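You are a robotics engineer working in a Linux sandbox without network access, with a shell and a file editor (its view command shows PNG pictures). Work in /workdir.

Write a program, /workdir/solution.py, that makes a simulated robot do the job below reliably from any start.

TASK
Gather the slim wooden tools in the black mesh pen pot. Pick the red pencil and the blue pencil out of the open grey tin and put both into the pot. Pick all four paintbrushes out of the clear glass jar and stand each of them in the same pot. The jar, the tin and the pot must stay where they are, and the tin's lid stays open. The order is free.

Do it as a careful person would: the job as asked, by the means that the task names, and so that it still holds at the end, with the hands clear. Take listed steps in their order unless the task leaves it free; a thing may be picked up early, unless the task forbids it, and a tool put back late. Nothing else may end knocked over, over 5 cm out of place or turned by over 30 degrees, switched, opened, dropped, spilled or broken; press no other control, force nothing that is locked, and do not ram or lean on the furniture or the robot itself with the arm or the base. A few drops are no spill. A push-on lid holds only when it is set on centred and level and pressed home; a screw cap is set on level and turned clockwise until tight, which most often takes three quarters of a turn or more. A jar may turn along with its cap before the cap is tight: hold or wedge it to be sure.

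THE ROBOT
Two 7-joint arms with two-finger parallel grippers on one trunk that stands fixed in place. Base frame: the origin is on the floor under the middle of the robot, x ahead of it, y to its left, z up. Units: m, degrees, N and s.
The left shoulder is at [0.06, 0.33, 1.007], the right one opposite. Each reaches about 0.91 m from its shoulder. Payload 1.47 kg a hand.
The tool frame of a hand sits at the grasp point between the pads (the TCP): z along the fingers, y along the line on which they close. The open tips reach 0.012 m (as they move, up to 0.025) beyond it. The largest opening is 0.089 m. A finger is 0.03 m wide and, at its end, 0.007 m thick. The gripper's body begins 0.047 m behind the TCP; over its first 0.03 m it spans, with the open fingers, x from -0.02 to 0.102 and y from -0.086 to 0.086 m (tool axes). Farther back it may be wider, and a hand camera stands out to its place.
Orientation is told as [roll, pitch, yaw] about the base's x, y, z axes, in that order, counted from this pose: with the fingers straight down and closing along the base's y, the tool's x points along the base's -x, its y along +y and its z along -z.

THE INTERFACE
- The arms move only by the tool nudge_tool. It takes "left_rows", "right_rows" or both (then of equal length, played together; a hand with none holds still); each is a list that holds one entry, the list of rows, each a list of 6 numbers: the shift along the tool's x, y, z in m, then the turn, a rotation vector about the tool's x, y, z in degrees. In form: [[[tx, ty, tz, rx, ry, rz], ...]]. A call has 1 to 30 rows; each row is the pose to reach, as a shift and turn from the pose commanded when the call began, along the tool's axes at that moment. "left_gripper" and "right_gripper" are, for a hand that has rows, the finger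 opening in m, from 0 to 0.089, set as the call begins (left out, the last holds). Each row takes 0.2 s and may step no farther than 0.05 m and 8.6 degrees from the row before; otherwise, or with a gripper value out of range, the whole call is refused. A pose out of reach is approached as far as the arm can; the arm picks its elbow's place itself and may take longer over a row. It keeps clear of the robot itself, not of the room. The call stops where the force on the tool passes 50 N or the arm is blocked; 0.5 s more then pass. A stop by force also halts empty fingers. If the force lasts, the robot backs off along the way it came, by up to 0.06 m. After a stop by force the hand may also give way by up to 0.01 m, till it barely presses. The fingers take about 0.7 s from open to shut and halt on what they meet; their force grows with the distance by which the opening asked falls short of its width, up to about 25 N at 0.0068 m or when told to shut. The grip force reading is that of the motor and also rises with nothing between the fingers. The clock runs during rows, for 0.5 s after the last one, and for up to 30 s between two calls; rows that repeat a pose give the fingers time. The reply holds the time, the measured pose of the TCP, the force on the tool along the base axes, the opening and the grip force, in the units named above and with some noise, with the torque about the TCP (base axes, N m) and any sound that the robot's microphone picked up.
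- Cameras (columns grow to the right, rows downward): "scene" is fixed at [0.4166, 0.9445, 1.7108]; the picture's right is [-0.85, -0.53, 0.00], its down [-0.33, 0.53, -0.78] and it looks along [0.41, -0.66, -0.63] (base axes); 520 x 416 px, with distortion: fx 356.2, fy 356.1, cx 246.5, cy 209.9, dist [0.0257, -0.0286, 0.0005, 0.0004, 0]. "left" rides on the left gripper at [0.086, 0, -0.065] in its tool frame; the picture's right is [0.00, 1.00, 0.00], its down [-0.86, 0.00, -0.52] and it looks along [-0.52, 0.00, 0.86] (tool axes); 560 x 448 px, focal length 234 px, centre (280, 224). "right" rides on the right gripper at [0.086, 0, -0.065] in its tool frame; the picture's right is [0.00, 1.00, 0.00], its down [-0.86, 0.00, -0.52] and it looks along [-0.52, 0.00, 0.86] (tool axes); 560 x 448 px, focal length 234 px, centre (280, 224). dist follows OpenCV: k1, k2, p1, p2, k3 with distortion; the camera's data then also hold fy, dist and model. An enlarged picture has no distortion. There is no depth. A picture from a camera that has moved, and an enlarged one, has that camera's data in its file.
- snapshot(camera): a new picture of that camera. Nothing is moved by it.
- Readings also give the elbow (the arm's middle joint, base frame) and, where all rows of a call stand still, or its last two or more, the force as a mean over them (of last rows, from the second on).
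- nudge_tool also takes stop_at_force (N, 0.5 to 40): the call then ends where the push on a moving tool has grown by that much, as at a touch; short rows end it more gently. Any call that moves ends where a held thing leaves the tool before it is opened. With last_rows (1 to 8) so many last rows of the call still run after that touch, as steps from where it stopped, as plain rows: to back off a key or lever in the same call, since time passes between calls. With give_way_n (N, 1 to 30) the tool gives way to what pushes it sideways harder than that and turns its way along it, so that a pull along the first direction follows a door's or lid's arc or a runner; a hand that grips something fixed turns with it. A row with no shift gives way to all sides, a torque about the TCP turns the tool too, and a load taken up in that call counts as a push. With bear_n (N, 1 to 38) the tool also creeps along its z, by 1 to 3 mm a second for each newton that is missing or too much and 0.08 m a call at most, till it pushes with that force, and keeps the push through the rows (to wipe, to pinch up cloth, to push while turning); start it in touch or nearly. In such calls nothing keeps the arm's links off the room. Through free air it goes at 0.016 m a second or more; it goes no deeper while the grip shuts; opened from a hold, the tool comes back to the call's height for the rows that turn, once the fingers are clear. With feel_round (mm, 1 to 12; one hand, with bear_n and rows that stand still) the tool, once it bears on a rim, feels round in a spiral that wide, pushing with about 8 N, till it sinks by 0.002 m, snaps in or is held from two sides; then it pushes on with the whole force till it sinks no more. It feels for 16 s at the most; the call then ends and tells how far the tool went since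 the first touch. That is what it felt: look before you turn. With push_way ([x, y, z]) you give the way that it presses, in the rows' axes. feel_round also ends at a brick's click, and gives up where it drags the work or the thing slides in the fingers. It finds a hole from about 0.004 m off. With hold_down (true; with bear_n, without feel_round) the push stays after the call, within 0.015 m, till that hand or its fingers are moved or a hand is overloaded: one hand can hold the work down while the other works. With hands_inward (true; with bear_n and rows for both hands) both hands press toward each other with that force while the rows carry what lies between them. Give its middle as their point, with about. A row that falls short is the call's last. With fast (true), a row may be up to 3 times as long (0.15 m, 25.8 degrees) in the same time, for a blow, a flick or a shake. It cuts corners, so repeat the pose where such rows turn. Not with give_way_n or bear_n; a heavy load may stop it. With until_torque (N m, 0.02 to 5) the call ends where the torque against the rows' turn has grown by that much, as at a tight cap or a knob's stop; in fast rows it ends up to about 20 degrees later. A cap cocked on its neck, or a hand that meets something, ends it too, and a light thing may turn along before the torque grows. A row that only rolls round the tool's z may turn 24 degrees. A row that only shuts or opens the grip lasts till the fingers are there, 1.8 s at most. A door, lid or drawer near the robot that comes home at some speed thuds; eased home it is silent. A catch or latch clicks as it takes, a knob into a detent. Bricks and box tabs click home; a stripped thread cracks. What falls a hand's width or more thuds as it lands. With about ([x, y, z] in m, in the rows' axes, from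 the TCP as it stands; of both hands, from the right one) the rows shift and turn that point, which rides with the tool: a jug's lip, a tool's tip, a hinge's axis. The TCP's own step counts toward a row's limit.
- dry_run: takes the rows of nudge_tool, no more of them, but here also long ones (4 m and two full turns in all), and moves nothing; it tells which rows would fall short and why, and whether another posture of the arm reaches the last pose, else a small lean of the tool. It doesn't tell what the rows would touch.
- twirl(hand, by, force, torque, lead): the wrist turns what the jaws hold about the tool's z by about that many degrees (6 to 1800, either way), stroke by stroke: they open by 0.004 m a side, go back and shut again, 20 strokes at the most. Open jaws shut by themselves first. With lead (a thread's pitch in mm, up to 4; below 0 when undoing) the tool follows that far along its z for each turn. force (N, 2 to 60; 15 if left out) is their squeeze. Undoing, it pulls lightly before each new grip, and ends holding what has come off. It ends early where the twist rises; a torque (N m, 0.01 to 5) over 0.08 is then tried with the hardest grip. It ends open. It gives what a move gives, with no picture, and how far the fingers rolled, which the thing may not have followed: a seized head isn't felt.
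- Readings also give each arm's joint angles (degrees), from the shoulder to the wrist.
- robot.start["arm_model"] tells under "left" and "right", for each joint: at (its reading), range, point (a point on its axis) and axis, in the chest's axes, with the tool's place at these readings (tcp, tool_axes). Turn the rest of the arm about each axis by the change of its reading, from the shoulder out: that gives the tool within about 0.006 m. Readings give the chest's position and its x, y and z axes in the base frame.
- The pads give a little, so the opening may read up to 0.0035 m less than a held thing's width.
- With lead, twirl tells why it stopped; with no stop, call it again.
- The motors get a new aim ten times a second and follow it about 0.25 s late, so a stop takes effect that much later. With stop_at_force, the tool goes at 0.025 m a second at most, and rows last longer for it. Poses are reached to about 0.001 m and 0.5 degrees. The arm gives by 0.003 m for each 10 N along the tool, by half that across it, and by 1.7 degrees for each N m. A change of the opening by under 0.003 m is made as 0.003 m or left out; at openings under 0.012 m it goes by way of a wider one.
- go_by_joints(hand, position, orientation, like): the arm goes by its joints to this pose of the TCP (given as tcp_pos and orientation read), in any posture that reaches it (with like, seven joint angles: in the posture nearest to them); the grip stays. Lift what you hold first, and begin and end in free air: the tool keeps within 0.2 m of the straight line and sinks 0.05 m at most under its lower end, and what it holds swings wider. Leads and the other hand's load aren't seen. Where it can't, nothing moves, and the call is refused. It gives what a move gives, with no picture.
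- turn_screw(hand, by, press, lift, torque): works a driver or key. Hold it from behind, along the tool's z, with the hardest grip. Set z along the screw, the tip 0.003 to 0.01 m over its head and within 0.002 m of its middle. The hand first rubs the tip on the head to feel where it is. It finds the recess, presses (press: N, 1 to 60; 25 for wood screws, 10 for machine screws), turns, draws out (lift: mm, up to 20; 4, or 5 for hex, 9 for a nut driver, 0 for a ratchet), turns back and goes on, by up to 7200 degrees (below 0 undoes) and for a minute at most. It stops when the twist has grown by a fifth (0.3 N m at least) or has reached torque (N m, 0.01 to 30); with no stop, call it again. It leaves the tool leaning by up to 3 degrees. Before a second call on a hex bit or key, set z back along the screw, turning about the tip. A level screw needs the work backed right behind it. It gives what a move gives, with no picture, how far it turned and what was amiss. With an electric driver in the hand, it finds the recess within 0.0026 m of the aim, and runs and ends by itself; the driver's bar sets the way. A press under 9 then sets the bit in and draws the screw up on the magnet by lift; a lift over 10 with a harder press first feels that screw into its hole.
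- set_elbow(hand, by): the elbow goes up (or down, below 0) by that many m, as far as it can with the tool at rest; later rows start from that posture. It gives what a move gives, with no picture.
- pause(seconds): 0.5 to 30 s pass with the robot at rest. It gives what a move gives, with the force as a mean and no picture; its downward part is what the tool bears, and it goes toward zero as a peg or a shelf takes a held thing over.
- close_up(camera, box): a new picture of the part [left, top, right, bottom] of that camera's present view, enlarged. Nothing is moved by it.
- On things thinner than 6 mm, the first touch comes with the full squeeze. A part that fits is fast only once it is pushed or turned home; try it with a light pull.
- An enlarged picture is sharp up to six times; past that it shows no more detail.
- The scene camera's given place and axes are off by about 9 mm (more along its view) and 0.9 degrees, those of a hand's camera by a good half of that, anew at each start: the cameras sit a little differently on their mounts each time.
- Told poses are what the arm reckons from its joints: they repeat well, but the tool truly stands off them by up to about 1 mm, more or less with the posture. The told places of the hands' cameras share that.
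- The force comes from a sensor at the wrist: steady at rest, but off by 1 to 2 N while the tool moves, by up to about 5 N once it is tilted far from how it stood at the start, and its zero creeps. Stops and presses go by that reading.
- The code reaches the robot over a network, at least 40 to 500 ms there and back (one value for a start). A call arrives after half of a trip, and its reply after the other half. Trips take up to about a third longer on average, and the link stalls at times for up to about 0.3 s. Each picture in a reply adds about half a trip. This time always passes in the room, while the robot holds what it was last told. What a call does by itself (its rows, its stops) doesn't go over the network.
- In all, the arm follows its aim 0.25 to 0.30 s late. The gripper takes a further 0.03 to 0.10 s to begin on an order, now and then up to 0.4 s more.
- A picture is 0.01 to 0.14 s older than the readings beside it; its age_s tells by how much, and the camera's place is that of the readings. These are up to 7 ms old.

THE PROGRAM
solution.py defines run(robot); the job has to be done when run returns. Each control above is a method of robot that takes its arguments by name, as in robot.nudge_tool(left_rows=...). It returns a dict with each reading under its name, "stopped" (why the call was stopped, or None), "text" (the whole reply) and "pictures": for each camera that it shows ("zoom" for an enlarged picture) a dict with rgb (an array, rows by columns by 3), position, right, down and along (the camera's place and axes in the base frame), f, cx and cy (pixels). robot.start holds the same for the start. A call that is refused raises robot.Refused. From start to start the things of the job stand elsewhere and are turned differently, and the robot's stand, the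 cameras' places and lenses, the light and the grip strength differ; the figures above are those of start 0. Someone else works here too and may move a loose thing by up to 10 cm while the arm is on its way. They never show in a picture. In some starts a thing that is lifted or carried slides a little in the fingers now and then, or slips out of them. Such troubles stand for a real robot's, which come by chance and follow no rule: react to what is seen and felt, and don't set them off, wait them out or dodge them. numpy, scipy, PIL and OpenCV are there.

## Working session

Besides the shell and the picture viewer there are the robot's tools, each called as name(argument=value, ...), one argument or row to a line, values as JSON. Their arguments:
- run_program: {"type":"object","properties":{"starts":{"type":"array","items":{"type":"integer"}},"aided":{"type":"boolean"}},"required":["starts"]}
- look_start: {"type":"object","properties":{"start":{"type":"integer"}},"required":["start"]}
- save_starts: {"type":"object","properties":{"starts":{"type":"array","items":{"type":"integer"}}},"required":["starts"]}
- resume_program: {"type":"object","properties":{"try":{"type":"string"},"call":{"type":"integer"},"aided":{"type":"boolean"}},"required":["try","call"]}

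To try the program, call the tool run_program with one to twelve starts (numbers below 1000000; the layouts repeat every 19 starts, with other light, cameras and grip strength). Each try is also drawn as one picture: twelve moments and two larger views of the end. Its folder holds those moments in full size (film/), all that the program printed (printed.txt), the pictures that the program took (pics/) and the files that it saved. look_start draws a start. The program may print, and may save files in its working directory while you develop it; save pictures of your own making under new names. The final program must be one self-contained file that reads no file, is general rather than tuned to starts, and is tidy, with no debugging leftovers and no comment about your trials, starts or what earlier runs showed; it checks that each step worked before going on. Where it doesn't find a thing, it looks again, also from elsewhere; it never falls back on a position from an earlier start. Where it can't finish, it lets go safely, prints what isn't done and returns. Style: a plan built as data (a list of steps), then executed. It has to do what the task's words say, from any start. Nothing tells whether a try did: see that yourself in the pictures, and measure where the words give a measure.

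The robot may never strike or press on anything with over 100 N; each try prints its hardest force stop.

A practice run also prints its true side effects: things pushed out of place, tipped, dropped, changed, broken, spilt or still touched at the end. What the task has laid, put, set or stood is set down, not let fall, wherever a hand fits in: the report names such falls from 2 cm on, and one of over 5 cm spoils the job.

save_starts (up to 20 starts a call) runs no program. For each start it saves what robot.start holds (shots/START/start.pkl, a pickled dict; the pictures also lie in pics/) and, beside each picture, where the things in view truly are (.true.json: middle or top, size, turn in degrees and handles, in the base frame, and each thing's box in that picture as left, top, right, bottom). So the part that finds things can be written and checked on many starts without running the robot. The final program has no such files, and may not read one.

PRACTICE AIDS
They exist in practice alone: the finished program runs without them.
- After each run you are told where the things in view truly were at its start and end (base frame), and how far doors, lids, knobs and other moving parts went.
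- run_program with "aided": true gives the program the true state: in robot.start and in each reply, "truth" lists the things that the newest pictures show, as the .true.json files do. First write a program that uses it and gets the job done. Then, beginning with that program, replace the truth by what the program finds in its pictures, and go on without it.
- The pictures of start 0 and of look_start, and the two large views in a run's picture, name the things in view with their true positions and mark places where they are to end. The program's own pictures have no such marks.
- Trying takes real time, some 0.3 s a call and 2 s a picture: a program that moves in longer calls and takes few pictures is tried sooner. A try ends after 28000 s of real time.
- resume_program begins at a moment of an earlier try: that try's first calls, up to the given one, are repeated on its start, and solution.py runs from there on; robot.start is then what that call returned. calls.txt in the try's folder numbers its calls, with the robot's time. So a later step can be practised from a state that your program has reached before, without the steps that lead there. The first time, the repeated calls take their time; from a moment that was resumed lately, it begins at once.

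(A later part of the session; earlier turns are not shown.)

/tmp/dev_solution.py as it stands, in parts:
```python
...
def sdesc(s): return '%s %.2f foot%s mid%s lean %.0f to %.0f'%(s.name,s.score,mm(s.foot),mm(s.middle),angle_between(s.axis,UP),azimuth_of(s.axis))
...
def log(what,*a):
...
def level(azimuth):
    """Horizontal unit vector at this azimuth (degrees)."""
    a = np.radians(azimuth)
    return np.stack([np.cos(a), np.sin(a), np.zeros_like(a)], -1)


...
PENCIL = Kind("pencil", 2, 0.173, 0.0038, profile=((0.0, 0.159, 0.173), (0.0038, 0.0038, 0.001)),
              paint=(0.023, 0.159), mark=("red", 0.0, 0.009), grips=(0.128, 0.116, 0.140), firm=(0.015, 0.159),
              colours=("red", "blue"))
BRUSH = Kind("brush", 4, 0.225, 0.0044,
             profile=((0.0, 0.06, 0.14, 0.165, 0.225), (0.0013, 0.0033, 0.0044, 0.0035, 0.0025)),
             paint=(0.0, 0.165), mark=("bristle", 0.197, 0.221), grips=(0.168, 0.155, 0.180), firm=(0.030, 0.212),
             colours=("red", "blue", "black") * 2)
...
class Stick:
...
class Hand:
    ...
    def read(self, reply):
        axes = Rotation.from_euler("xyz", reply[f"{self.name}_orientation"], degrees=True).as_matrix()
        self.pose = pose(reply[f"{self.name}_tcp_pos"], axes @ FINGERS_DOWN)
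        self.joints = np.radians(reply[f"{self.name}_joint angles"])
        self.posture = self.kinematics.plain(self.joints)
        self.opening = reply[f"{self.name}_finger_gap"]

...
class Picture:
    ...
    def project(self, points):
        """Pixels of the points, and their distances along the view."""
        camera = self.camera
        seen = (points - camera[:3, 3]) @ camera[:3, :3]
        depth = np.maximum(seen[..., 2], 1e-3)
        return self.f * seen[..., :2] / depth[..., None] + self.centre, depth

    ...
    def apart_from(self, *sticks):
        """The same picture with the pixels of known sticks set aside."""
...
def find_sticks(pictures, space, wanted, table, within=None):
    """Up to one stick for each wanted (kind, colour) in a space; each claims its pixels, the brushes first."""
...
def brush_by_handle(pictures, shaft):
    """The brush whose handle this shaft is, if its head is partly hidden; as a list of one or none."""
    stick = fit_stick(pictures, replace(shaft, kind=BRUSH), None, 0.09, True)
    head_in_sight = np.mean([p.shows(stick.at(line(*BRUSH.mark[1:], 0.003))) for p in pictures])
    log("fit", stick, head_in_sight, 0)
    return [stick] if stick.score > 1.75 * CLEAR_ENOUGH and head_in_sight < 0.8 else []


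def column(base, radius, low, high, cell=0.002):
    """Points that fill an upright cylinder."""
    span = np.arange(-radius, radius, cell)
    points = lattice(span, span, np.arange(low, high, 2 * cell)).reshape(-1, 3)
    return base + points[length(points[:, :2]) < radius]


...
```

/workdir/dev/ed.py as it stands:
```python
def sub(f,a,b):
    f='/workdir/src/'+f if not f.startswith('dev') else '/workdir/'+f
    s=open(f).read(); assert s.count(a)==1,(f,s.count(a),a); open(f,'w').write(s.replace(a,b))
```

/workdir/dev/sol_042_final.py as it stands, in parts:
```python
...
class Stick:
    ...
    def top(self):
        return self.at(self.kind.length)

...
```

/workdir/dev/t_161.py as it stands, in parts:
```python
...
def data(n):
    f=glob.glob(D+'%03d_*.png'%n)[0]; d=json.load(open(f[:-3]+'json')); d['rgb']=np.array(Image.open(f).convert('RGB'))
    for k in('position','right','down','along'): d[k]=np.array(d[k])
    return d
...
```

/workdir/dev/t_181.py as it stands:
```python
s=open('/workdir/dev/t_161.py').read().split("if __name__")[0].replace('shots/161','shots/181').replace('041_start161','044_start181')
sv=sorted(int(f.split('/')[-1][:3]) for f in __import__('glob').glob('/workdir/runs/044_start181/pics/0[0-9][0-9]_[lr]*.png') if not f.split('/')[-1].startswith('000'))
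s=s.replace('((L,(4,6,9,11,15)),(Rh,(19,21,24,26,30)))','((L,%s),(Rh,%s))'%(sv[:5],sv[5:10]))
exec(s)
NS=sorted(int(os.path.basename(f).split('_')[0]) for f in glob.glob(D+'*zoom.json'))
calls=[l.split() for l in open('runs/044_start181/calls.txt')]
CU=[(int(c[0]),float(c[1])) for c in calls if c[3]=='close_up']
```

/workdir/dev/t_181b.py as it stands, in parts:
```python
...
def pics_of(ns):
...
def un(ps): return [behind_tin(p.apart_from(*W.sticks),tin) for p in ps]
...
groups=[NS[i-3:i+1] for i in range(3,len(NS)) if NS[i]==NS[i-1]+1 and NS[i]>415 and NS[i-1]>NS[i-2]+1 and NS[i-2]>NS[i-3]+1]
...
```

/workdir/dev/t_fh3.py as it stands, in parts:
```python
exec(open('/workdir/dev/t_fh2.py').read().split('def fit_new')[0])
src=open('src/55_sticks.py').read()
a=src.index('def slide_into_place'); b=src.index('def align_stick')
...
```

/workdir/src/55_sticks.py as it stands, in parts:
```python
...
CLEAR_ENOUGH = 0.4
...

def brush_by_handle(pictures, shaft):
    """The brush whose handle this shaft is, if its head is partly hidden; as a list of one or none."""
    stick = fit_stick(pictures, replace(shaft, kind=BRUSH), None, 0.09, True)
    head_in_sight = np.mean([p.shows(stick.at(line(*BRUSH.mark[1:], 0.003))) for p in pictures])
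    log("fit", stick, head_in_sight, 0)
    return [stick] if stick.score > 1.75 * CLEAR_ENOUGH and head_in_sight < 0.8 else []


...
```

View /workdir/runs/047_start181/film.png

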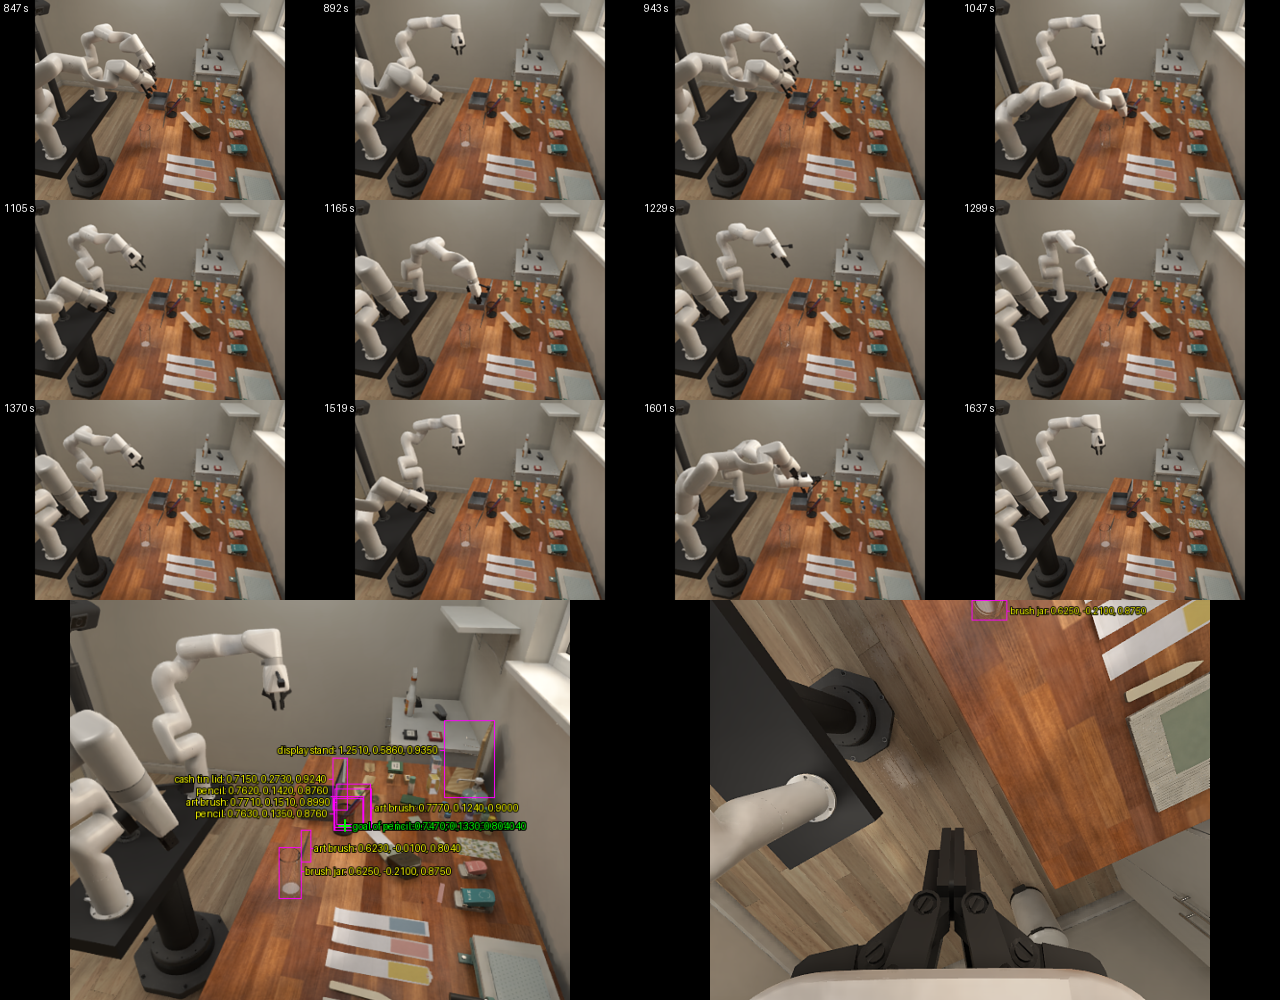

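```bash
cd /workdir; awk '/grasp right c=5.3/{f=1} f' runs/047_start181/log.txt | grep -v "seen in pot" | cut -c1-200 | head -90; grep -n "def tin_\|def room\|LID\|TIN_" src/20_world.py
```

```text
  grasp right c=5.3 at [669, 43, 826] head 83 down 88 q=[29, 62, 4, 45, -3, 72, -51] | grip 72.0 slant 0.0 way 1 depth 4.4 | black brush 0.91 foot[660, -28, 801] mid[674, 84, 805] lean 88 to 83 (real 
    play r t=1430.5 [420, -450, 1171] miss 1.1 0.2 gap 0.0 F [-0.1, 0.1, 0.7] [9, -21, -28, 103, 5, 92, -78]  
    play l t=1435.6 [541, 135, 1150] miss 1.1 0.3 gap 0.0 F [0.2, 0.7, -1.7] [19, -18, 4, 120, -4, 41, 63]  
    play l t=1438.4 [509, 194, 1153] miss 0.9 0.2 gap 0.0 F [0.3, 0.7, -2.0] [1, -33, 15, 137, 2, 29, 133]  
    play r t=1443.3 [667, 41, 874] miss 1.8 0.2 gap 0.0 F [0.3, 0.5, 0.6] [32, 61, -2, 40, 3, 79, -53]  
  aim 0.93 side 0.5 along 0.0 pic 79
    play r t=1444.6 [668, 41, 874] miss 1.6 0.2 gap 0.0147 F [0.3, 0.6, 0.6] [32, 61, -2, 38, 3, 79, -53]  
  aim 0.92 side 0.5 along 0.0 pic 80
    play r t=1447.6 [669, 43, 830] miss 0.6 0.2 gap 0.0147 F [0.2, 0.5, 0.5] [32, 62, -2, 44, 3, 73, -53]  
    play r t=1450.6 [669, 43, 825] miss 4.5 0.3 gap 0.0147 F [0.0, 0.4, 1.2] [32, 63, -2, 44, 3, 72, -53] stopped in row 12 (right hand): the force on the tool changed by as much as was asked; the com
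    play r t=1451.6 [669, 43, 825] miss 0.5 0.1 gap 0.0147 F [0.0, 0.4, 0.7] [32, 63, -2, 44, 3, 72, -53]  
    play r t=1453.7 [669, 43, 825] miss 0.3 0.1 gap 0.0069 F [1.1, 0.3, 2.1] [32, 62, -2, 44, 3, 72, -53]  
    play r t=1455.3 [669, 42, 875] miss 0.7 0.2 gap 0.0 F [0.1, 0.4, 0.4] [32, 62, -1, 38, 3, 80, -53] stopped in row 5 (right hand): the held thing left the tool; the commanded pose is now the measur
  TROUBLE the right hand did not get there (stopped in row 5 (right hand): the held thing left the tool; the commanded pose is now the measured one)
    play r t=1456.1 [669, 42, 875] miss 0.7 0.2 gap 0.0 F [0.2, 0.4, 0.4] [32, 62, -1, 38, 3, 80, -53]  
    play l t=1460.9 [446, 426, 1164] miss 1.4 0.4 gap 0.0 F [0.0, -0.3, -0.2] [36, -30, -41, 108, -8, 84, -40]  
    play l t=1462.4 [421, 450, 1170] miss 1.2 0.2 gap 0.0 F [-0.2, -0.1, -0.6] [42, -32, -47, 103, -10, 93, -64]  
    ELBOW 0.026
    play l t=1463.7 [421, 450, 1170] miss 0.8 0.1 gap 0.0 F [-0.2, -0.2, -0.3] [17, -22, -34, 103, 2, 92, -75]  
    play r t=1468.7 [603, -42, 1136] miss 0.8 0.2 gap 0.0 F [0.0, 0.4, 0.3] [26, 10, -8, 88, 30, 64, 22]  
    play r t=1470.9 [641, -90, 1153] miss 0.3 0.4 gap 0.0 F [-0.3, 0.1, 0.3] [24, 5, -11, 97, 42, 50, 61]  
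    play l t=1474.9 [602, 234, 1103] miss 0.9 0.3 gap 0.0 F [0.7, 0.8, -1.7] [16, -13, -9, 127, 38, 26, 20]  
    play l t=1480.1 [598, 225, 1104] miss 0.4 0.1 gap 0.0 F [0.3, 0.4, -2.0] [38, -15, -29, 127, 32, 27, -125]  
    play l t=1482.7 [612, 94, 1136] miss 0.6 0.3 gap 0.0 F [0.3, 0.4, -1.5] [37, 4, -8, 96, -26, 56, -66]  
  vessel pot_score [746, 133, 800] 0.45 pic 84
    play r t=1491.2 [420, -450, 1170] miss 0.6 0.1 gap 0.0 F [-0.1, 0.3, 0.4] [17, -23, -33, 104, 2, 92, -75]  
    play l t=1496.4 [537, 157, 1160] miss 0.7 0.3 gap 0.0 F [0.6, 0.9, -1.5] [24, -22, -2, 124, -13, 38, 75]  
    play l t=1499.0 [508, 194, 1153] miss 0.6 0.2 gap 0.0 F [0.1, 0.8, -1.9] [7, -33, 10, 137, -5, 29, 138]  
    play r t=1503.2 [586, -345, 1136] miss 0.4 0.3 gap 0.0 F [-0.1, 0.0, 0.5] [10, 5, -28, 91, 36, 84, 27]  
    play r t=1505.6 [467, -288, 1103] miss 0.9 0.2 gap 0.0 F [-0.4, 0.0, 0.2] [9, -45, -7, 152, 21, 28, 39]  
    play r t=1510.8 [464, -278, 1104] miss 0.9 0.3 gap 0.0 F [-0.4, 0.0, 0.4] [41, -54, -35, 151, -25, 31, -77]  
    ELBOW 0.024
    play r t=1512.0 [464, -278, 1104] miss 0.7 0.1 gap 0.0 F [-0.3, 0.2, 0.3] [30, -49, -25, 152, -6, 28, -90]  
  vessel jar_score [625, -211, 800] 0.73 pic 88
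    play l t=1517.9 [444, 429, 1162] miss 0.5 0.2 gap 0.0 F [0.2, -0.7, -0.6] [43, -33, -44, 108, -13, 86, -35]  
    play l t=1519.3 [420, 450, 1170] miss 0.6 0.1 gap 0.0 F [0.0, -0.2, -0.1] [50, -38, -50, 103, -16, 94, -58]  
    ELBOW 0.041
    play l t=1520.7 [420, 450, 1170] miss 0.3 0.1 gap 0.0 F [-0.1, -0.4, -0.5] [14, -22, -32, 104, 3, 92, -76]  
    play r t=1525.8 [622, -124, 1157] miss 0.6 0.2 gap 0.0 F [-0.4, 0.0, 0.5] [17, -2, -4, 104, 35, 46, 42]  
    play r t=1527.2 [642, -88, 1152] miss 0.6 0.3 gap 0.0 F [-0.4, 0.0, 0.4] [18, 5, -3, 97, 42, 48, 61]  
    play l t=1531.5 [567, 150, 1004] miss 0.6 0.1 gap 0.0 F [0.3, 0.0, -1.6] [13, -7, 6, 132, 13, 23, 41]  
    play l t=1536.7 [568, 149, 1084] miss 1.0 0.3 gap 0.0 F [0.0, 0.4, -1.5] [26, -10, -9, 121, 14, 39, -89]  
    play l t=1537.9 [568, 150, 1006] miss 0.5 0.1 gap 0.0 F [0.6, -0.1, -0.9] [28, -6, -10, 130, 21, 27, -95]  
    play l t=1541.1 [601, 48, 1025] miss 0.9 0.2 gap 0.0 F [0.0, 0.2, -0.7] [33, 16, -1, 92, -17, 60, -40]  
  seen in around black pencil 0.59 foot[654, -53, 800] mid[665, 33, 800] lean 90 to 82
    play l t=1546.9 [564, 106, 1005] miss 0.3 0.2 gap 0.0 F [0.4, 0.4, -1.2] [27, -4, -4, 129, 10, 23, 43]  
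    play l t=1552.1 [565, 106, 1084] miss 1.1 0.2 gap 0.0 F [-0.1, 0.1, -1.1] [42, -8, -20, 118, 12, 39, -87]  
    play l t=1553.3 [565, 106, 1005] miss 0.8 0.3 gap 0.0 F [0.1, 0.4, -1.1] [43, -4, -21, 127, 20, 26, -94]  
    play l t=1556.9 [590, 1, 1026] miss 0.5 0.1 gap 0.0 F [-0.1, 0.2, -0.6] [45, 19, -10, 88, -13, 61, -43]  
  seen in around black brush 0.93 foot[655, -44, 804] mid[669, 68, 805] lean 89 to 83
  grasp left c=10.9 at [671, 105, 830] head 51 down 75 q=[24, 41, 0, 83, -18, 53, -62] | grip 155.0 slant -12.0 way -1 depth 1.1 | black brush 0.93 foot[655, -44, 804] mid[669, 68, 805] lean 89 to 83 
    play l t=1562.0 [649, 79, 956] miss 0.2 0.3 gap 0.0 F [-0.8, 0.1, 0.2] [35, 32, -10, 76, -10, 68, -67]  
  aim 0.78 side 0.5 along 0.0 pic 97
    play l t=1563.8 [662, 95, 879] miss 0.3 0.3 gap 0.0147 F [-0.6, -0.1, -0.1] [35, 37, -12, 82, -8, 58, -67]  
  aim 0.79 side 1.0 along 0.0 pic 98
    play l t=1566.8 [669, 104, 835] miss 0.6 0.3 gap 0.0147 F [-0.2, -0.2, 0.0] [33, 41, -12, 84, -8, 53, -67]  
    play l t=1569.5 [670, 104, 830] miss 5.2 0.1 gap 0.0147 F [-0.5, 0.0, 0.0] [33, 41, -12, 84, -8, 52, -67] stopped in row 11 (left hand): the force on the tool changed by as much as was asked; the 
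    play l t=1570.6 [670, 105, 830] miss 0.5 0.0 gap 0.0147 F [-0.6, 0.0, -0.3] [33, 41, -12, 84, -8, 52, -67]  
    play l t=1572.4 [670, 105, 829] miss 0.7 0.0 gap 0.0093 F [-0.5, 0.0, -0.4] [33, 41, -12, 84, -8, 52, -67]  
    play l t=1574.0 [670, 105, 879] miss 0.2 0.0 gap 0.0093 F [-0.8, -0.2, -0.4] [33, 37, -12, 82, -9, 58, -68]  
  placing left c=6.5 at [750, 148, 957] head 29 down 4 q=[42, 38, -16, 96, -104, 58, -47] | grip 155.0 slant -12.0 way -1 depth 1.1 | black brush 0.93 foot[725, 154, 807] mid[758, 158, 915] lean 17 to
    play l t=1579.3 [756, 143, 1077] miss 1.1 0.3 gap 0.0087 F [-1.3, 1.0, -3.4] [53, 33, -32, 87, -76, 50, -69]  
    play l t=1580.6 [767, 150, 1101] miss 0.6 0.2 gap 0.0087 F [-1.3, 1.0, -3.9] [54, 32, -37, 90, -90, 46, -65]  
  load grip 161.9 slant -35.2 way -1 depth -8.4 | black brush 1.08 foot[700, 131, 974] mid[767, 155, 1061] lean 39 to 20 | pot [748, 133, 800] 0.40 pic 100
  TROUBLE the pot or the held tool has moved
    play l t=1582.1 [767, 150, 1101] miss 0.4 0.1 gap 0.0087 F [-1.0, 1.1, -4.1] [54, 32, -37, 89, -90, 46, -65]  
    play r t=1586.9 [690, -66, 1060] miss 0.5 0.4 gap 0.0 F [-0.4, 0.0, 0.6] [2, 23, 9, 91, 69, 55, -102]  
    play r t=1590.1 [638, 2, 1186] miss 1.1 0.3 gap 0.0 F [-0.2, 0.1, 0.4] [18, 16, 8, 74, 21, 60, -106]  
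  vessel pot_score [748, 132, 800] 0.42 pic 102
  TROUBLE there is no way to stand the black brush in the pot
    play r t=1594.9 [717, -66, 1072] miss 0.6 0.2 gap 0.0 F [-0.6, 0.0, 0.4] [5, 31, 5, 75, 60, 64, -59]  
    play r t=1599.0 [659, -64, 1147] miss 0.5 0.2 gap 0.0 F [-0.3, 0.1, 0.3] [3, 17, 12, 82, 43, 62, -148]  
    play r t=1601.0 [651, -8, 1185] miss 0.6 0.2 gap 0.0 F [-0.4, 0.2, 0.4] [15, 21, 9, 68, 23, 65, -112]  
  vessel pot_score [748, 132, 800] 0.37 pic 105
  TROUBLE there is no way to stand the black brush in the pot
== take the hands away (real 913 s, pic 105)
    play r t=1607.8 [420, -450, 1169] miss 1.0 0.1 gap 0.0 F [0.2, 0.3, 0.3] [-10, -18, -14, 103, 10, 93, -83]  
    play l t=1613.6 [674, 109, 1031] miss 0.3 0.3 gap 0.0087 F [-0.4, 0.6, -1.1] [48, 25, -23, 85, -28, 59, -4]  
    play l t=1618.3 [622, -21, 970] miss 1.0 0.1 gap 0.0087 F [-0.5, -0.5, -0.4] [41, 30, -19, 81, 31, 62, 72]  
    play l t=1620.9 [624, -42, 884] miss 0.7 0.2 gap 0.0087 F [-0.6, -1.0, -0.5] [38, 37, -16, 88, 54, 54, 83]  
    play l t=1623.8 [625, -42, 833] miss 1.0 0.1 gap 0.0087 F [-0.3, -1.0, -0.5] [36, 41, -14, 88, 58, 50, 78]  
    play l t=1625.6 [625, -42, 834] miss 0.6 0.1 gap 0.0216 F [-0.5, -1.2, -0.4] [36, 41, -14, 88, 58, 50, 78]  
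    play l t=1629.8 [624, 11, 907] miss 0.5 0.1 gap 0.0216 F [-0.9, -1.1, -0.3] [34, 31, -17, 92, 52, 57, 80]  
    play l t=1634.6 [505, 349, 1164] miss 1.0 0.3 gap 0.0216 F [0.2, -0.2, -0.5] [23, -10, -32, 97, 16, 87, -25]  
    play l t=1636.6 [419, 450, 1170] miss 0.9 0.1 gap 0.0216 F [-0.1, -0.4, -0.3] [23, -24, -37, 104, 0, 92, -73]  
end real 949 s
5:TIN_DEPTH, TIN_WIDTH, TIN_HEIGHT, TIN_FLOOR = 0.129, 0.189, 0.054, 0.002
6:LID_ANGLE, LID_DEPTH, LID_WIDTH, LID_THICKNESS = 105.0, 0.134, 0.193, 0.011
141:    hinge = pose([TIN_DEPTH / 2, 0, TIN_HEIGHT], turn([0, 1, 0], LID_ANGLE - 90))
142:    return tin @ hinge @ pose([-0.0075, 0, LID_DEPTH / 2], np.eye(3))
151:def tin_distance(points, tin):
152:    on_lid = carry(np.linalg.inv(lid_pose(tin)), points)[..., ::-1] - LID_THICKNESS / 2 * UP
153:    plate = box_distance(on_lid - LID_THICKNESS / 2 * UP, [LID_DEPTH / 2, LID_WIDTH / 2, 0.001])
154:    lips = walls_distance(on_lid, LID_DEPTH + 0.002, LID_WIDTH, LID_THICKNESS / 2)
155:    walls = walls_distance(carry(np.linalg.inv(tin), points), TIN_DEPTH + 0.003, TIN_WIDTH + 0.003, TIN_HEIGHT + 0.001)
168:    def room(self, shapes, table=True):
190:        return box_distance(carry(np.linalg.inv(self.tin), point)[:2], [TIN_DEPTH / 2, TIN_WIDTH / 2]) < 0
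194:        return self.table + TIN_FLOOR * self.over_tin(point)
```

```bash
cd /workdir; cat src/20_world.py | sed -n 1,234p
```

```text
# ---------------------------------------------------------------- the things and the room they take

POT_RADIUS, POT_HEIGHT, POT_FLOOR = 0.040, 0.098, 0.004
JAR_RADIUS, JAR_HEIGHT = 0.032, 0.150
TIN_DEPTH, TIN_WIDTH, TIN_HEIGHT, TIN_FLOOR = 0.129, 0.189, 0.054, 0.002
LID_ANGLE, LID_DEPTH, LID_WIDTH, LID_THICKNESS = 105.0, 0.134, 0.193, 0.011
TALLEST = 0.250


@dataclass(frozen=True)
class Kind:
    """A sort of tool. Distances run from its foot, the end that goes down into the pot."""
    name: str
    count: int
    length: float
    radius: float
    profile: tuple   # distances, and the radii there
    paint: tuple     # where the painted shaft begins and ends
    mark: tuple      # the material that tells its ends apart, and where that begins and ends
    grips: tuple     # good places to hold it
    firm: tuple      # between where it can be held at all
    colours: tuple   # each as often as it may occur


PENCIL = Kind("pencil", 2, 0.173, 0.0038, profile=((0.0, 0.159, 0.173), (0.0038, 0.0038, 0.001)),
              paint=(0.023, 0.159), mark=("red", 0.0, 0.009), grips=(0.128, 0.116, 0.140), firm=(0.015, 0.159),
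              colours=("red", "blue"))
BRUSH = Kind("brush", 4, 0.225, 0.0044,
             profile=((0.0, 0.06, 0.14, 0.165, 0.225), (0.0013, 0.0033, 0.0044, 0.0035, 0.0025)),
             paint=(0.0, 0.165), mark=("bristle", 0.197, 0.221), grips=(0.168, 0.155, 0.180), firm=(0.030, 0.212),
             colours=("red", "blue", "black") * 2)


@dataclass(frozen=True, eq=False)
class Stick:
    kind: Kind
    colour: str
    foot: np.ndarray
    axis: np.ndarray
    score: float = 0.0

    def at(self, distance):
        return self.foot + np.multiply.outer(distance, self.axis)

    @property
    def top(self):
        return self.at(self.kind.length)

    @property
    def middle(self):
        return self.at(self.kind.length / 2)

    @property
    def name(self):
        return f"{self.colour} {self.kind.name}"

    def moved(self, T):
        return replace(self, foot=carry(T, self.foot), axis=T[:3, :3] @ self.axis)

    def balls(self):
        along = line(0.0, self.kind.length, 0.006)
        return np.column_stack([self.at(along), np.interp(along, *self.kind.profile)])

    def distance(self, points):
        """From the points to its surface."""
        along = np.clip((points - self.foot) @ self.axis, 0, self.kind.length)
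        return length(points - self.at(along)) - np.interp(along, *self.kind.profile)

    def stands_in(self, base, radius, height):
        """Whether it reaches from low inside this vessel up through its mouth."""
        ends = sorted([self.foot, self.top], key=lambda end: end[2])
        low, way = ends[0] - base, unit(ends[1] - ends[0])
        if way[2] < 0.5 or low[2] > height / 2:
            return False
        return max(length(low[:2]), length((low + way * (height - low[2]) / way[2])[:2])) < radius + 0.008


def balls(centres, radius):
    centres = np.reshape(centres, (-1, 3))
    return np.column_stack([centres, np.full(len(centres), radius)])


def lattice(xs, ys, zs):
    return np.stack(np.meshgrid(xs, ys, zs, indexing="ij"), -1)


def fingertip(opening):
    """How far the tips reach beyond the TCP; the fingers swing on parallel links."""
    return np.sqrt(0.055 ** 2 - (opening / 2 - 0.009) ** 2) - 0.030


def hand_balls(opening):
    """The gripper as balls in its tool frame."""
    y, z = opening / 2, fingertip(opening)
    knuckle = [[0, y + 0.014, z - 0.050], [0, y + 0.027, z - 0.062], [0, y + 0.045, z - 0.068], [0, 0.046, -0.075]]
    half = np.vstack([
        balls(lattice(np.linspace(-0.0125, 0.0125, 5), [y + 0.0035], z - np.linspace(0.0035, 0.0375, 7)), 0.0035),
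        balls(lattice([-0.004, 0.004], [y + 0.0085], z - np.linspace(0.015, 0.040, 4)), 0.005),
        balls(lattice([-0.008, 0, 0.008], [y + 0.009], [z - 0.046, z - 0.060]), 0.007),
        *[balls(line(a, b, 0.007), 0.007) for a, b in zip(knuckle, knuckle[1:])],
        balls(lattice([-0.011, 0.003, 0.017], [0.008, 0.025, 0.041], [-0.056]), 0.011),
        balls(lattice([0.002], [0.008, 0.027], [-0.075]), 0.027),
        balls(lattice([0.0], [0.018], [-0.100, -0.125]), 0.037),
        balls([0, 0.045, -0.163], 0.012)])
    middle = np.vstack([
        balls([[-0.042, 0, -0.090], [-0.042, 0, -0.107], [0.089, 0, -0.080]], 0.021),
        balls(line([0.035, 0, -0.120], [0.075, 0, -0.093], 0.016), 0.010),
        balls(line([0, 0, -0.160], [0, 0, -0.270], 0.03), 0.042)])
    return np.vstack([half, half * [1, -1, 1, 1], middle])


def placed(poses, shape):
    """The balls of a shape at each of the poses."""
    poses = np.asarray(poses)
    centres = shape[:, :3] @ poses[:, :3, :3].transpose(0, 2, 1) + poses[:, None, :3, 3]
    return np.concatenate([centres, np.broadcast_to(shape[:, 3:], centres.shape[:2] + (1,))], 2)


def arm_balls(kinematics, postures):
    """Upper arm, forearm and wrist as balls for each posture."""
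    points = kinematics.forward(postures)[1]
    shoulder, elbow, wrist, flange = (points[:, None, i] for i in (0, 3, 4, 6))
    t = np.linspace(0, 1, 6)[:, None]
    centres = np.concatenate([shoulder + t * (elbow - shoulder), elbow + t * (wrist - elbow), (wrist + flange) / 2], 1)
    radii = np.r_[np.full(7, 0.080), np.full(5, 0.065), 0.040]
    return np.concatenate([centres, np.broadcast_to(radii[:, None], centres.shape[:2] + (1,))], 2)


def box_distance(offsets, half):
    beyond = np.abs(offsets) - half
    return length(np.maximum(beyond, 0)) + np.minimum(beyond.max(-1), 0)


def tube_distance(points, base, radius, height, wall):
    out = length(points[..., :2] - base[:2]) - radius + wall / 2
    return box_distance(np.stack([out, points[..., 2] - base[2] - height / 2], -1), [wall / 2, height / 2])


def lid_pose(tin):
    """The middle of the lid's open side: z runs up the lid, x toward its back."""
    hinge = pose([TIN_DEPTH / 2, 0, TIN_HEIGHT], turn([0, 1, 0], LID_ANGLE - 90))
    return tin @ hinge @ pose([-0.0075, 0, LID_DEPTH / 2], np.eye(3))


def walls_distance(points, depth, width, height):
    """From points to a rectangle of thin walls that reach this far up and down from it."""
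    outline = box_distance(points[..., :2], [depth / 2, width / 2])
    return box_distance(np.stack([outline, points[..., 2]], -1), [0.001, height])


def tin_distance(points, tin):
    on_lid = carry(np.linalg.inv(lid_pose(tin)), points)[..., ::-1] - LID_THICKNESS / 2 * UP
    plate = box_distance(on_lid - LID_THICKNESS / 2 * UP, [LID_DEPTH / 2, LID_WIDTH / 2, 0.001])
    lips = walls_distance(on_lid, LID_DEPTH + 0.002, LID_WIDTH, LID_THICKNESS / 2)
    walls = walls_distance(carry(np.linalg.inv(tin), points), TIN_DEPTH + 0.003, TIN_WIDTH + 0.003, TIN_HEIGHT + 0.001)
    return np.minimum(walls, np.minimum(plate, lips))


@dataclass
class World:
    """What is known to stand on the table. The tin's x axis points to its hinge."""
    table: float = None
    pot: np.ndarray = None
    jar: np.ndarray = None
    tin: np.ndarray = None
    sticks: tuple = ()

    def room(self, shapes, table=True):
        """The least free distance around each set of balls."""
        points, gaps = shapes[..., :3], [np.ones(shapes.shape[:-1])]
        if table:
            gaps.append(points[..., 2] - self.table)
        if self.pot is not None:
            gaps.append(tube_distance(points, self.pot, POT_RADIUS, POT_HEIGHT, 0.003))
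        if self.jar is not None:
            gaps.append(tube_distance(points, self.jar, JAR_RADIUS, JAR_HEIGHT, 0.003))
        if self.tin is not None:
            gaps.append(tin_distance(points, self.tin))
        gaps += [stick.distance(points) for stick in self.sticks]
        return (np.min(gaps, 0) - shapes[..., 3]).min(-1)

    def near(self, point, reach):
        """The part of the world that comes within this reach of a point."""
        def within(**part):
            return World(**part).room(balls(point, 0.0), table=False) < reach
        vessels = {name: getattr(self, name) for name in ("pot", "jar", "tin") if within(**{name: getattr(self, name)})}
        return World(self.table, sticks=tuple(s for s in self.sticks if within(sticks=[s])), **vessels)

    def over_tin(self, point):
        return box_distance(carry(np.linalg.inv(self.tin), point)[:2], [TIN_DEPTH / 2, TIN_WIDTH / 2]) < 0

    def floor(self, point):
        """The height of what lies under a point."""
        return self.table + TIN_FLOOR * self.over_tin(point)

    def is_low(self, point):
        """Whether fingers have to go down to the floor to get round a stick at this point."""
        return point[2] - self.floor(point) < 0.009

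    def in_tin(self, stick):
        ends = stick.at(np.array([0.006, stick.kind.length - 0.006]))
        return all(self.over_tin(end) and self.is_low(end) for end in ends)

    def in_pot(self, stick):
        return stick.stands_in(self.pot, POT_RADIUS, POT_HEIGHT)

    def in_jar(self, stick):
        return stick.stands_in(self.jar, JAR_RADIUS, JAR_HEIGHT)

    def astray(self, stick):
        return not (self.in_pot(stick) or (self.in_tin(stick) if stick.kind is PENCIL else self.in_jar(stick)))

    def outside(self, kind):
        """The sticks of this kind that are not in the pot."""
        return [s for s in self.sticks if s.kind is kind and not self.in_pot(s)]

    def missing(self, kind):
        """Whether a tool of this kind may be unaccounted for; in a bunch, one kind can pass for the other."""
        return sum(s.kind is kind for s in self.sticks) < kind.count or len(self.sticks) < PENCIL.count + BRUSH.count

    def without(self, *gone):
        return replace(self, sticks=tuple(s for s in self.sticks if s not in gone))

    def plus(self, *new):
        return replace(self, sticks=self.sticks + new)

    @property
    def potted(self):
        return [s for s in self.sticks if self.in_pot(s)]

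    def with_pot_at(self, base):
        """The pot takes along what stands in it."""
        shift = pose(base - self.pot, np.eye(3))
        return replace(self.without(*self.potted), pot=base).plus(*[s.moved(shift) for s in self.potted])
```

```bash
cd /workdir; cat > dev/t_181d.py <<'P'
__name__='x'
exec(open('/workdir/dev/t_181b.py').read())
n=0
for g in groups[::3]:
    ps=pics_of(g); c=np.array([.68,.15,table])
    if not all(p.project(c[None])[0].min()>20 and p.project(c[None])[0].max()<500 for p in ps[:3]): continue
    n+=1
    if n>12: break
    ps=un(ps)
    true=[Stick(BRUSH,'black',np.r_[m,table+.0044]-level(a)*BRUSH.length/2,level(a)) for m,a in (((.702,.082),93),((.689,.082),90),((.68,.083),87),((.673,.085),84))]
    ps=[p.apart_from(*true) for p in ps]
    shafts=find_sticks(ps,column(c,0.2,0.004,0.14,0.0025),[(PENCIL,k) for k in('black','red','blue')],table)
    print(g,[(sdesc(s),[sdesc(b) for b in brush_by_handle(ps,s)]) for s in shafts],flush=True)
P
timeout 400 python3 dev/t_181d.py
```

```text
0.8004593622981013
blue brush 1.18 foot[711, 135, 805] mid[772, 152, 899] lean 34 to 16
red brush 0.88 foot[718, 113, 805] mid[778, 122, 900] lean 32 to 9
red brush 1.06 foot[715, 118, 805] mid[778, 131, 898] lean 34 to 12
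blue pencil 0.95 foot[715, 122, 805] mid[762, 134, 877] lean 35 to 14
red pencil 0.96 foot[714, 130, 804] mid[755, 138, 881] lean 28 to 11
[412, 414, 416, 417] []
[478, 481, 483, 484] []
[510, 512, 515, 516] [('red pencil 0.60 foot[719, 135, 832] mid[771, 146, 901] lean 38 to 12', [])]
[580, 582, 584, 585] []
[647, 650, 652, 653] [('black pencil 0.63 foot[707, 280, 1008] mid[695, 323, 934] lean 149 to 105', []), ('red pencil 0.41 foot[808, 155, 960] mid[775, 144, 881] lean 156 to -162', [])]
[677, 679, 682, 683] [('red pencil 0.41 foot[713, 133, 814] mid[763, 143, 884] lean 36 to 11', [])]
[809, 812, 814, 815] []
[910, 913, 915, 916] []
[968, 971, 973, 974] [('black pencil 0.70 foot[681, 391, 824] mid[695, 358, 903] lean 24 to -68', ['black brush 0.70 foot[706, 327, 971] mid[690, 376, 870] lean 153 to 109']), ('red pencil 0.42 foot[808, 153, 960] mid[773, 144, 881] lean 155 to -165', [])]
[997, 999, 1002, 1003] [('red pencil 0.43 foot[715, 136, 812] mid[763, 144, 883] lean 34 to 9', [])]
[1062, 1064, 1066, 1067] [('black pencil 0.49 foot[676, 250, 911] mid[693, 335, 910] lean 91 to 79', [])]
[1092, 1094, 1096, 1097] []
```

```bash
cd /workdir; cat > /tmp/e2.py <<'P'
exec(open('/workdir/dev/ed.py').read())
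sub('55_sticks.py','''def brush_by_handle(pictures, shaft):
    """The brush whose handle this shaft is, if its head is partly hidden; as a list of one or none."""
''','''def brush_by_handle(pictures, shaft, table):
    """The brush whose handle this shaft is, if it lies flat with its head partly hidden; as a list of one or none."""
''')
sub('55_sticks.py','''    log("fit", stick, head_in_sight, 0)
    return [stick] if stick.score > 1.75 * CLEAR_ENOUGH and head_in_sight < 0.8 else []
''','''    lies_flat = max(abs(stick.foot[2] - table), abs(stick.top[2] - table)) < 0.02
    return [stick] if lies_flat and stick.score > 1.75 * CLEAR_ENOUGH and head_in_sight < 0.8 else []
''')
sub('70_job.py','brush_by_handle(pictures, shaft)','brush_by_handle(pictures, shaft, base[2])')
P
python3 /tmp/e2.py
sed -i 's/brush_by_handle(ps,s)/brush_by_handle(ps,s,table)/; s/groups\[::3\]/groups[1::2]/; s/n>12/n>20/' dev/t_181d.py
cat > dev/t_181e.py <<'P'
__name__='x'
exec(open('/workdir/dev/t_181b.py').read())
n=0
for g in groups:
    d=data(g[0]); ps=pics_of(g); c=np.array([.69,.07,table])
    if d['f']<420 or not all(p.project(c[None])[0].min()>60 and p.project(c[None])[0].max()<480 for p in ps[:3]): continue
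    n+=1
    if n>14: break
    ps=un(ps); space=column(c,0.155,0.004,0.14,0.0025)
    shaft=find_sticks(ps,space,[(PENCIL,'black')],table); b=find_sticks(ps,space,[(BRUSH,'black')],table)
    print(g[0],'usual:',len(b),'by handle:',[sdesc(x) for s in shaft for x in brush_by_handle(ps,s,table)],flush=True)
P
(timeout 400 python3 dev/t_181d.py | tail -n +7 > /tmp/d.txt &  timeout 400 python3 dev/t_181e.py | tail -n +7 > /tmp/e.txt; wait); cat /tmp/d.txt /tmp/e.txt; dev/build.sh final && python3 dev/unused.py; awk 'length>120' solution.py; diff solution.py dev/sol_042_final.py
```

```text
[419, 421, 423, 424] []
[468, 471, 474, 475] []
[510, 512, 515, 516] [('red pencil 0.60 foot[719, 135, 832] mid[771, 146, 901] lean 38 to 12', [])]
[564, 566, 568, 569] [('black pencil 0.53 foot[716, 419, 929] mid[700, 334, 932] lean 88 to -101', [])]
[580, 582, 584, 585] []
[628, 631, 633, 634] [('black pencil 0.69 foot[729, 466, 957] mid[705, 394, 915] lean 119 to -108', [])]
[647, 650, 652, 653] [('black pencil 0.63 foot[707, 280, 1008] mid[695, 323, 934] lean 149 to 105', []), ('red pencil 0.41 foot[808, 155, 960] mid[775, 144, 881] lean 156 to -162', [])]
[685, 687, 690, 691] []
[737, 739, 741, 742] []
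[760, 762, 764, 765] []
[800, 803, 805, 806] [('black pencil 0.45 foot[685, 126, 924] mid[740, 124, 857] lean 140 to -2', [])]
[818, 821, 823, 824] []
[859, 861, 864, 865] []
[910, 913, 915, 916] []
[949, 952, 954, 955] [('black pencil 0.59 foot[721, 355, 1000] mid[696, 335, 920] lean 158 to -140', [])]
[968, 971, 973, 974] [('black pencil 0.70 foot[681, 391, 824] mid[695, 358, 903] lean 24 to -68', []), ('red pencil 0.42 foot[808, 153, 960] mid[773, 144, 881] lean 155 to -165', [])]
[1005, 1007, 1010, 1011] []
[1069, 1071, 1073, 1074] []
[1092, 1094, 1096, 1097] []
[1130, 1134, 1136, 1137] []
419 usual: 1 by handle: ['black brush 0.85 foot[706, -30, 802] mid[701, 82, 805] lean 88 to 93']
478 usual: 0 by handle: ['black brush 0.83 foot[691, -30, 799] mid[691, 83, 796] lean 91 to 90']
518 usual: 1 by handle: ['black brush 0.93 foot[690, -29, 800] mid[689, 83, 802] lean 89 to 91']
571 usual: 0 by handle: ['black brush 0.85 foot[658, -25, 796] mid[673, 87, 799] lean 89 to 82']
587 usual: 1 by handle: ['black brush 0.92 foot[657, -28, 796] mid[672, 83, 798] lean 89 to 82']
638 usual: 0 by handle: ['black brush 0.89 foot[657, -29, 800] mid[672, 82, 802] lean 89 to 82']
655 usual: 1 by handle: ['black brush 0.79 foot[657, -27, 800] mid[672, 85, 803] lean 88 to 82']
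685 usual: 1 by handle: ['black brush 0.86 foot[656, -29, 803] mid[672, 82, 803] lean 90 to 82']
737 usual: 0 by handle: ['black brush 0.87 foot[654, -27, 802] mid[671, 84, 805] lean 89 to 82']
760 usual: 0 by handle: ['black brush 0.85 foot[656, -27, 797] mid[672, 85, 799] lean 89 to 82']
800 usual: 0 by handle: []
818 usual: 0 by handle: ['black brush 0.86 foot[656, -28, 799] mid[672, 83, 802] lean 89 to 82']
859 usual: 1 by handle: ['black brush 0.85 foot[655, -26, 802] mid[672, 85, 800] lean 91 to 81']
910 usual: 0 by handle: []
2008 solution.py
undefined []
long lines []
1251,1258d1250
< def brush_by_handle(pictures, shaft, table):
<     """The brush whose handle this shaft is, if it lies flat with its head partly hidden; as a list of one or none."""
<     stick = fit_stick(pictures, replace(shaft, kind=BRUSH), None, 0.09, True)
<     head_in_sight = np.mean([p.shows(stick.at(line(*BRUSH.mark[1:], 0.003))) for p in pictures])
<     lies_flat = max(abs(stick.foot[2] - table), abs(stick.top[2] - table)) < 0.02
<     return [stick] if lies_flat and stick.score > 1.75 * CLEAR_ENOUGH and head_in_sight < 0.8 else []
< 
< 
1594d1585
< ROLLS = 3      # after so many rolls a tool is taken as it lies, if it can be
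1618d1608
<         self.rolls = 0        # since a tool was last gripped in the present step
1705,1706c1695,1696
<     def look_around(self, points, wanted, shaft=None):
<         """Looks for loose tools that lie or lean anywhere among these points, of which a shaft may be known."""
---
>     def look_around(self, points, wanted):
>         """Looks for loose tools that lie or lean anywhere among these points."""
1708c1698
<         pictures = self.unexplained(self.look(self.nearer_hand(base), base, points, 62, (60, 0, -60)))
---
>         pictures = self.look(self.nearer_hand(base), base, points, 62, (60, 0, -60))
1710,1712c1700
<         found = find_sticks(pictures, space, wanted, base[2])
<         if not found and shaft and (BRUSH, shaft.colour) in wanted:
<             found = brush_by_handle(pictures, shaft, base[2])
---
>         found = find_sticks(self.unexplained(pictures), space, wanted, base[2])
1719c1707
<             for stick in self.look_around(shaft.at(np.array([-0.07, 0.24])), [(kind, shaft.colour)], shaft):
---
>             for stick in self.look_around(shaft.at(np.array([-0.07, 0.24])), [(kind, shaft.colour)]):
1770d1757
<         self.rolls += 1
1786,1787c1773
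<         grasp = any_grasp(self.hands, self.world, sticks, self.tried) if urgent else None
<         if (self.rolls < ROLLS or (urgent and not grasp)) and any(self.roll(stick) for stick in sticks):
---
>         if any(self.roll(stick) for stick in sticks):
1788a1775
>         grasp = any_grasp(self.hands, self.world, sticks, self.tried) if urgent else None
1816,1817c1803
<         hand.held, self.world = grasp.held, self.world.without(stick)
<         self.rolls = self.failed_placings = 0
---
>         hand.held, self.world, self.failed_placings = grasp.held, self.world.without(stick), 0
1969c1955
<         self.setbacks, self.rolls, self.tried = 0, 0, []
---
>         self.setbacks, self.tried = 0, []
```

```bash
cd /workdir; cp solution.py dev/sol_048_final.py; rm -rf dev/src_048; cp -r src dev/src_048; grep -c "log(" solution.py
```

```text
1
```

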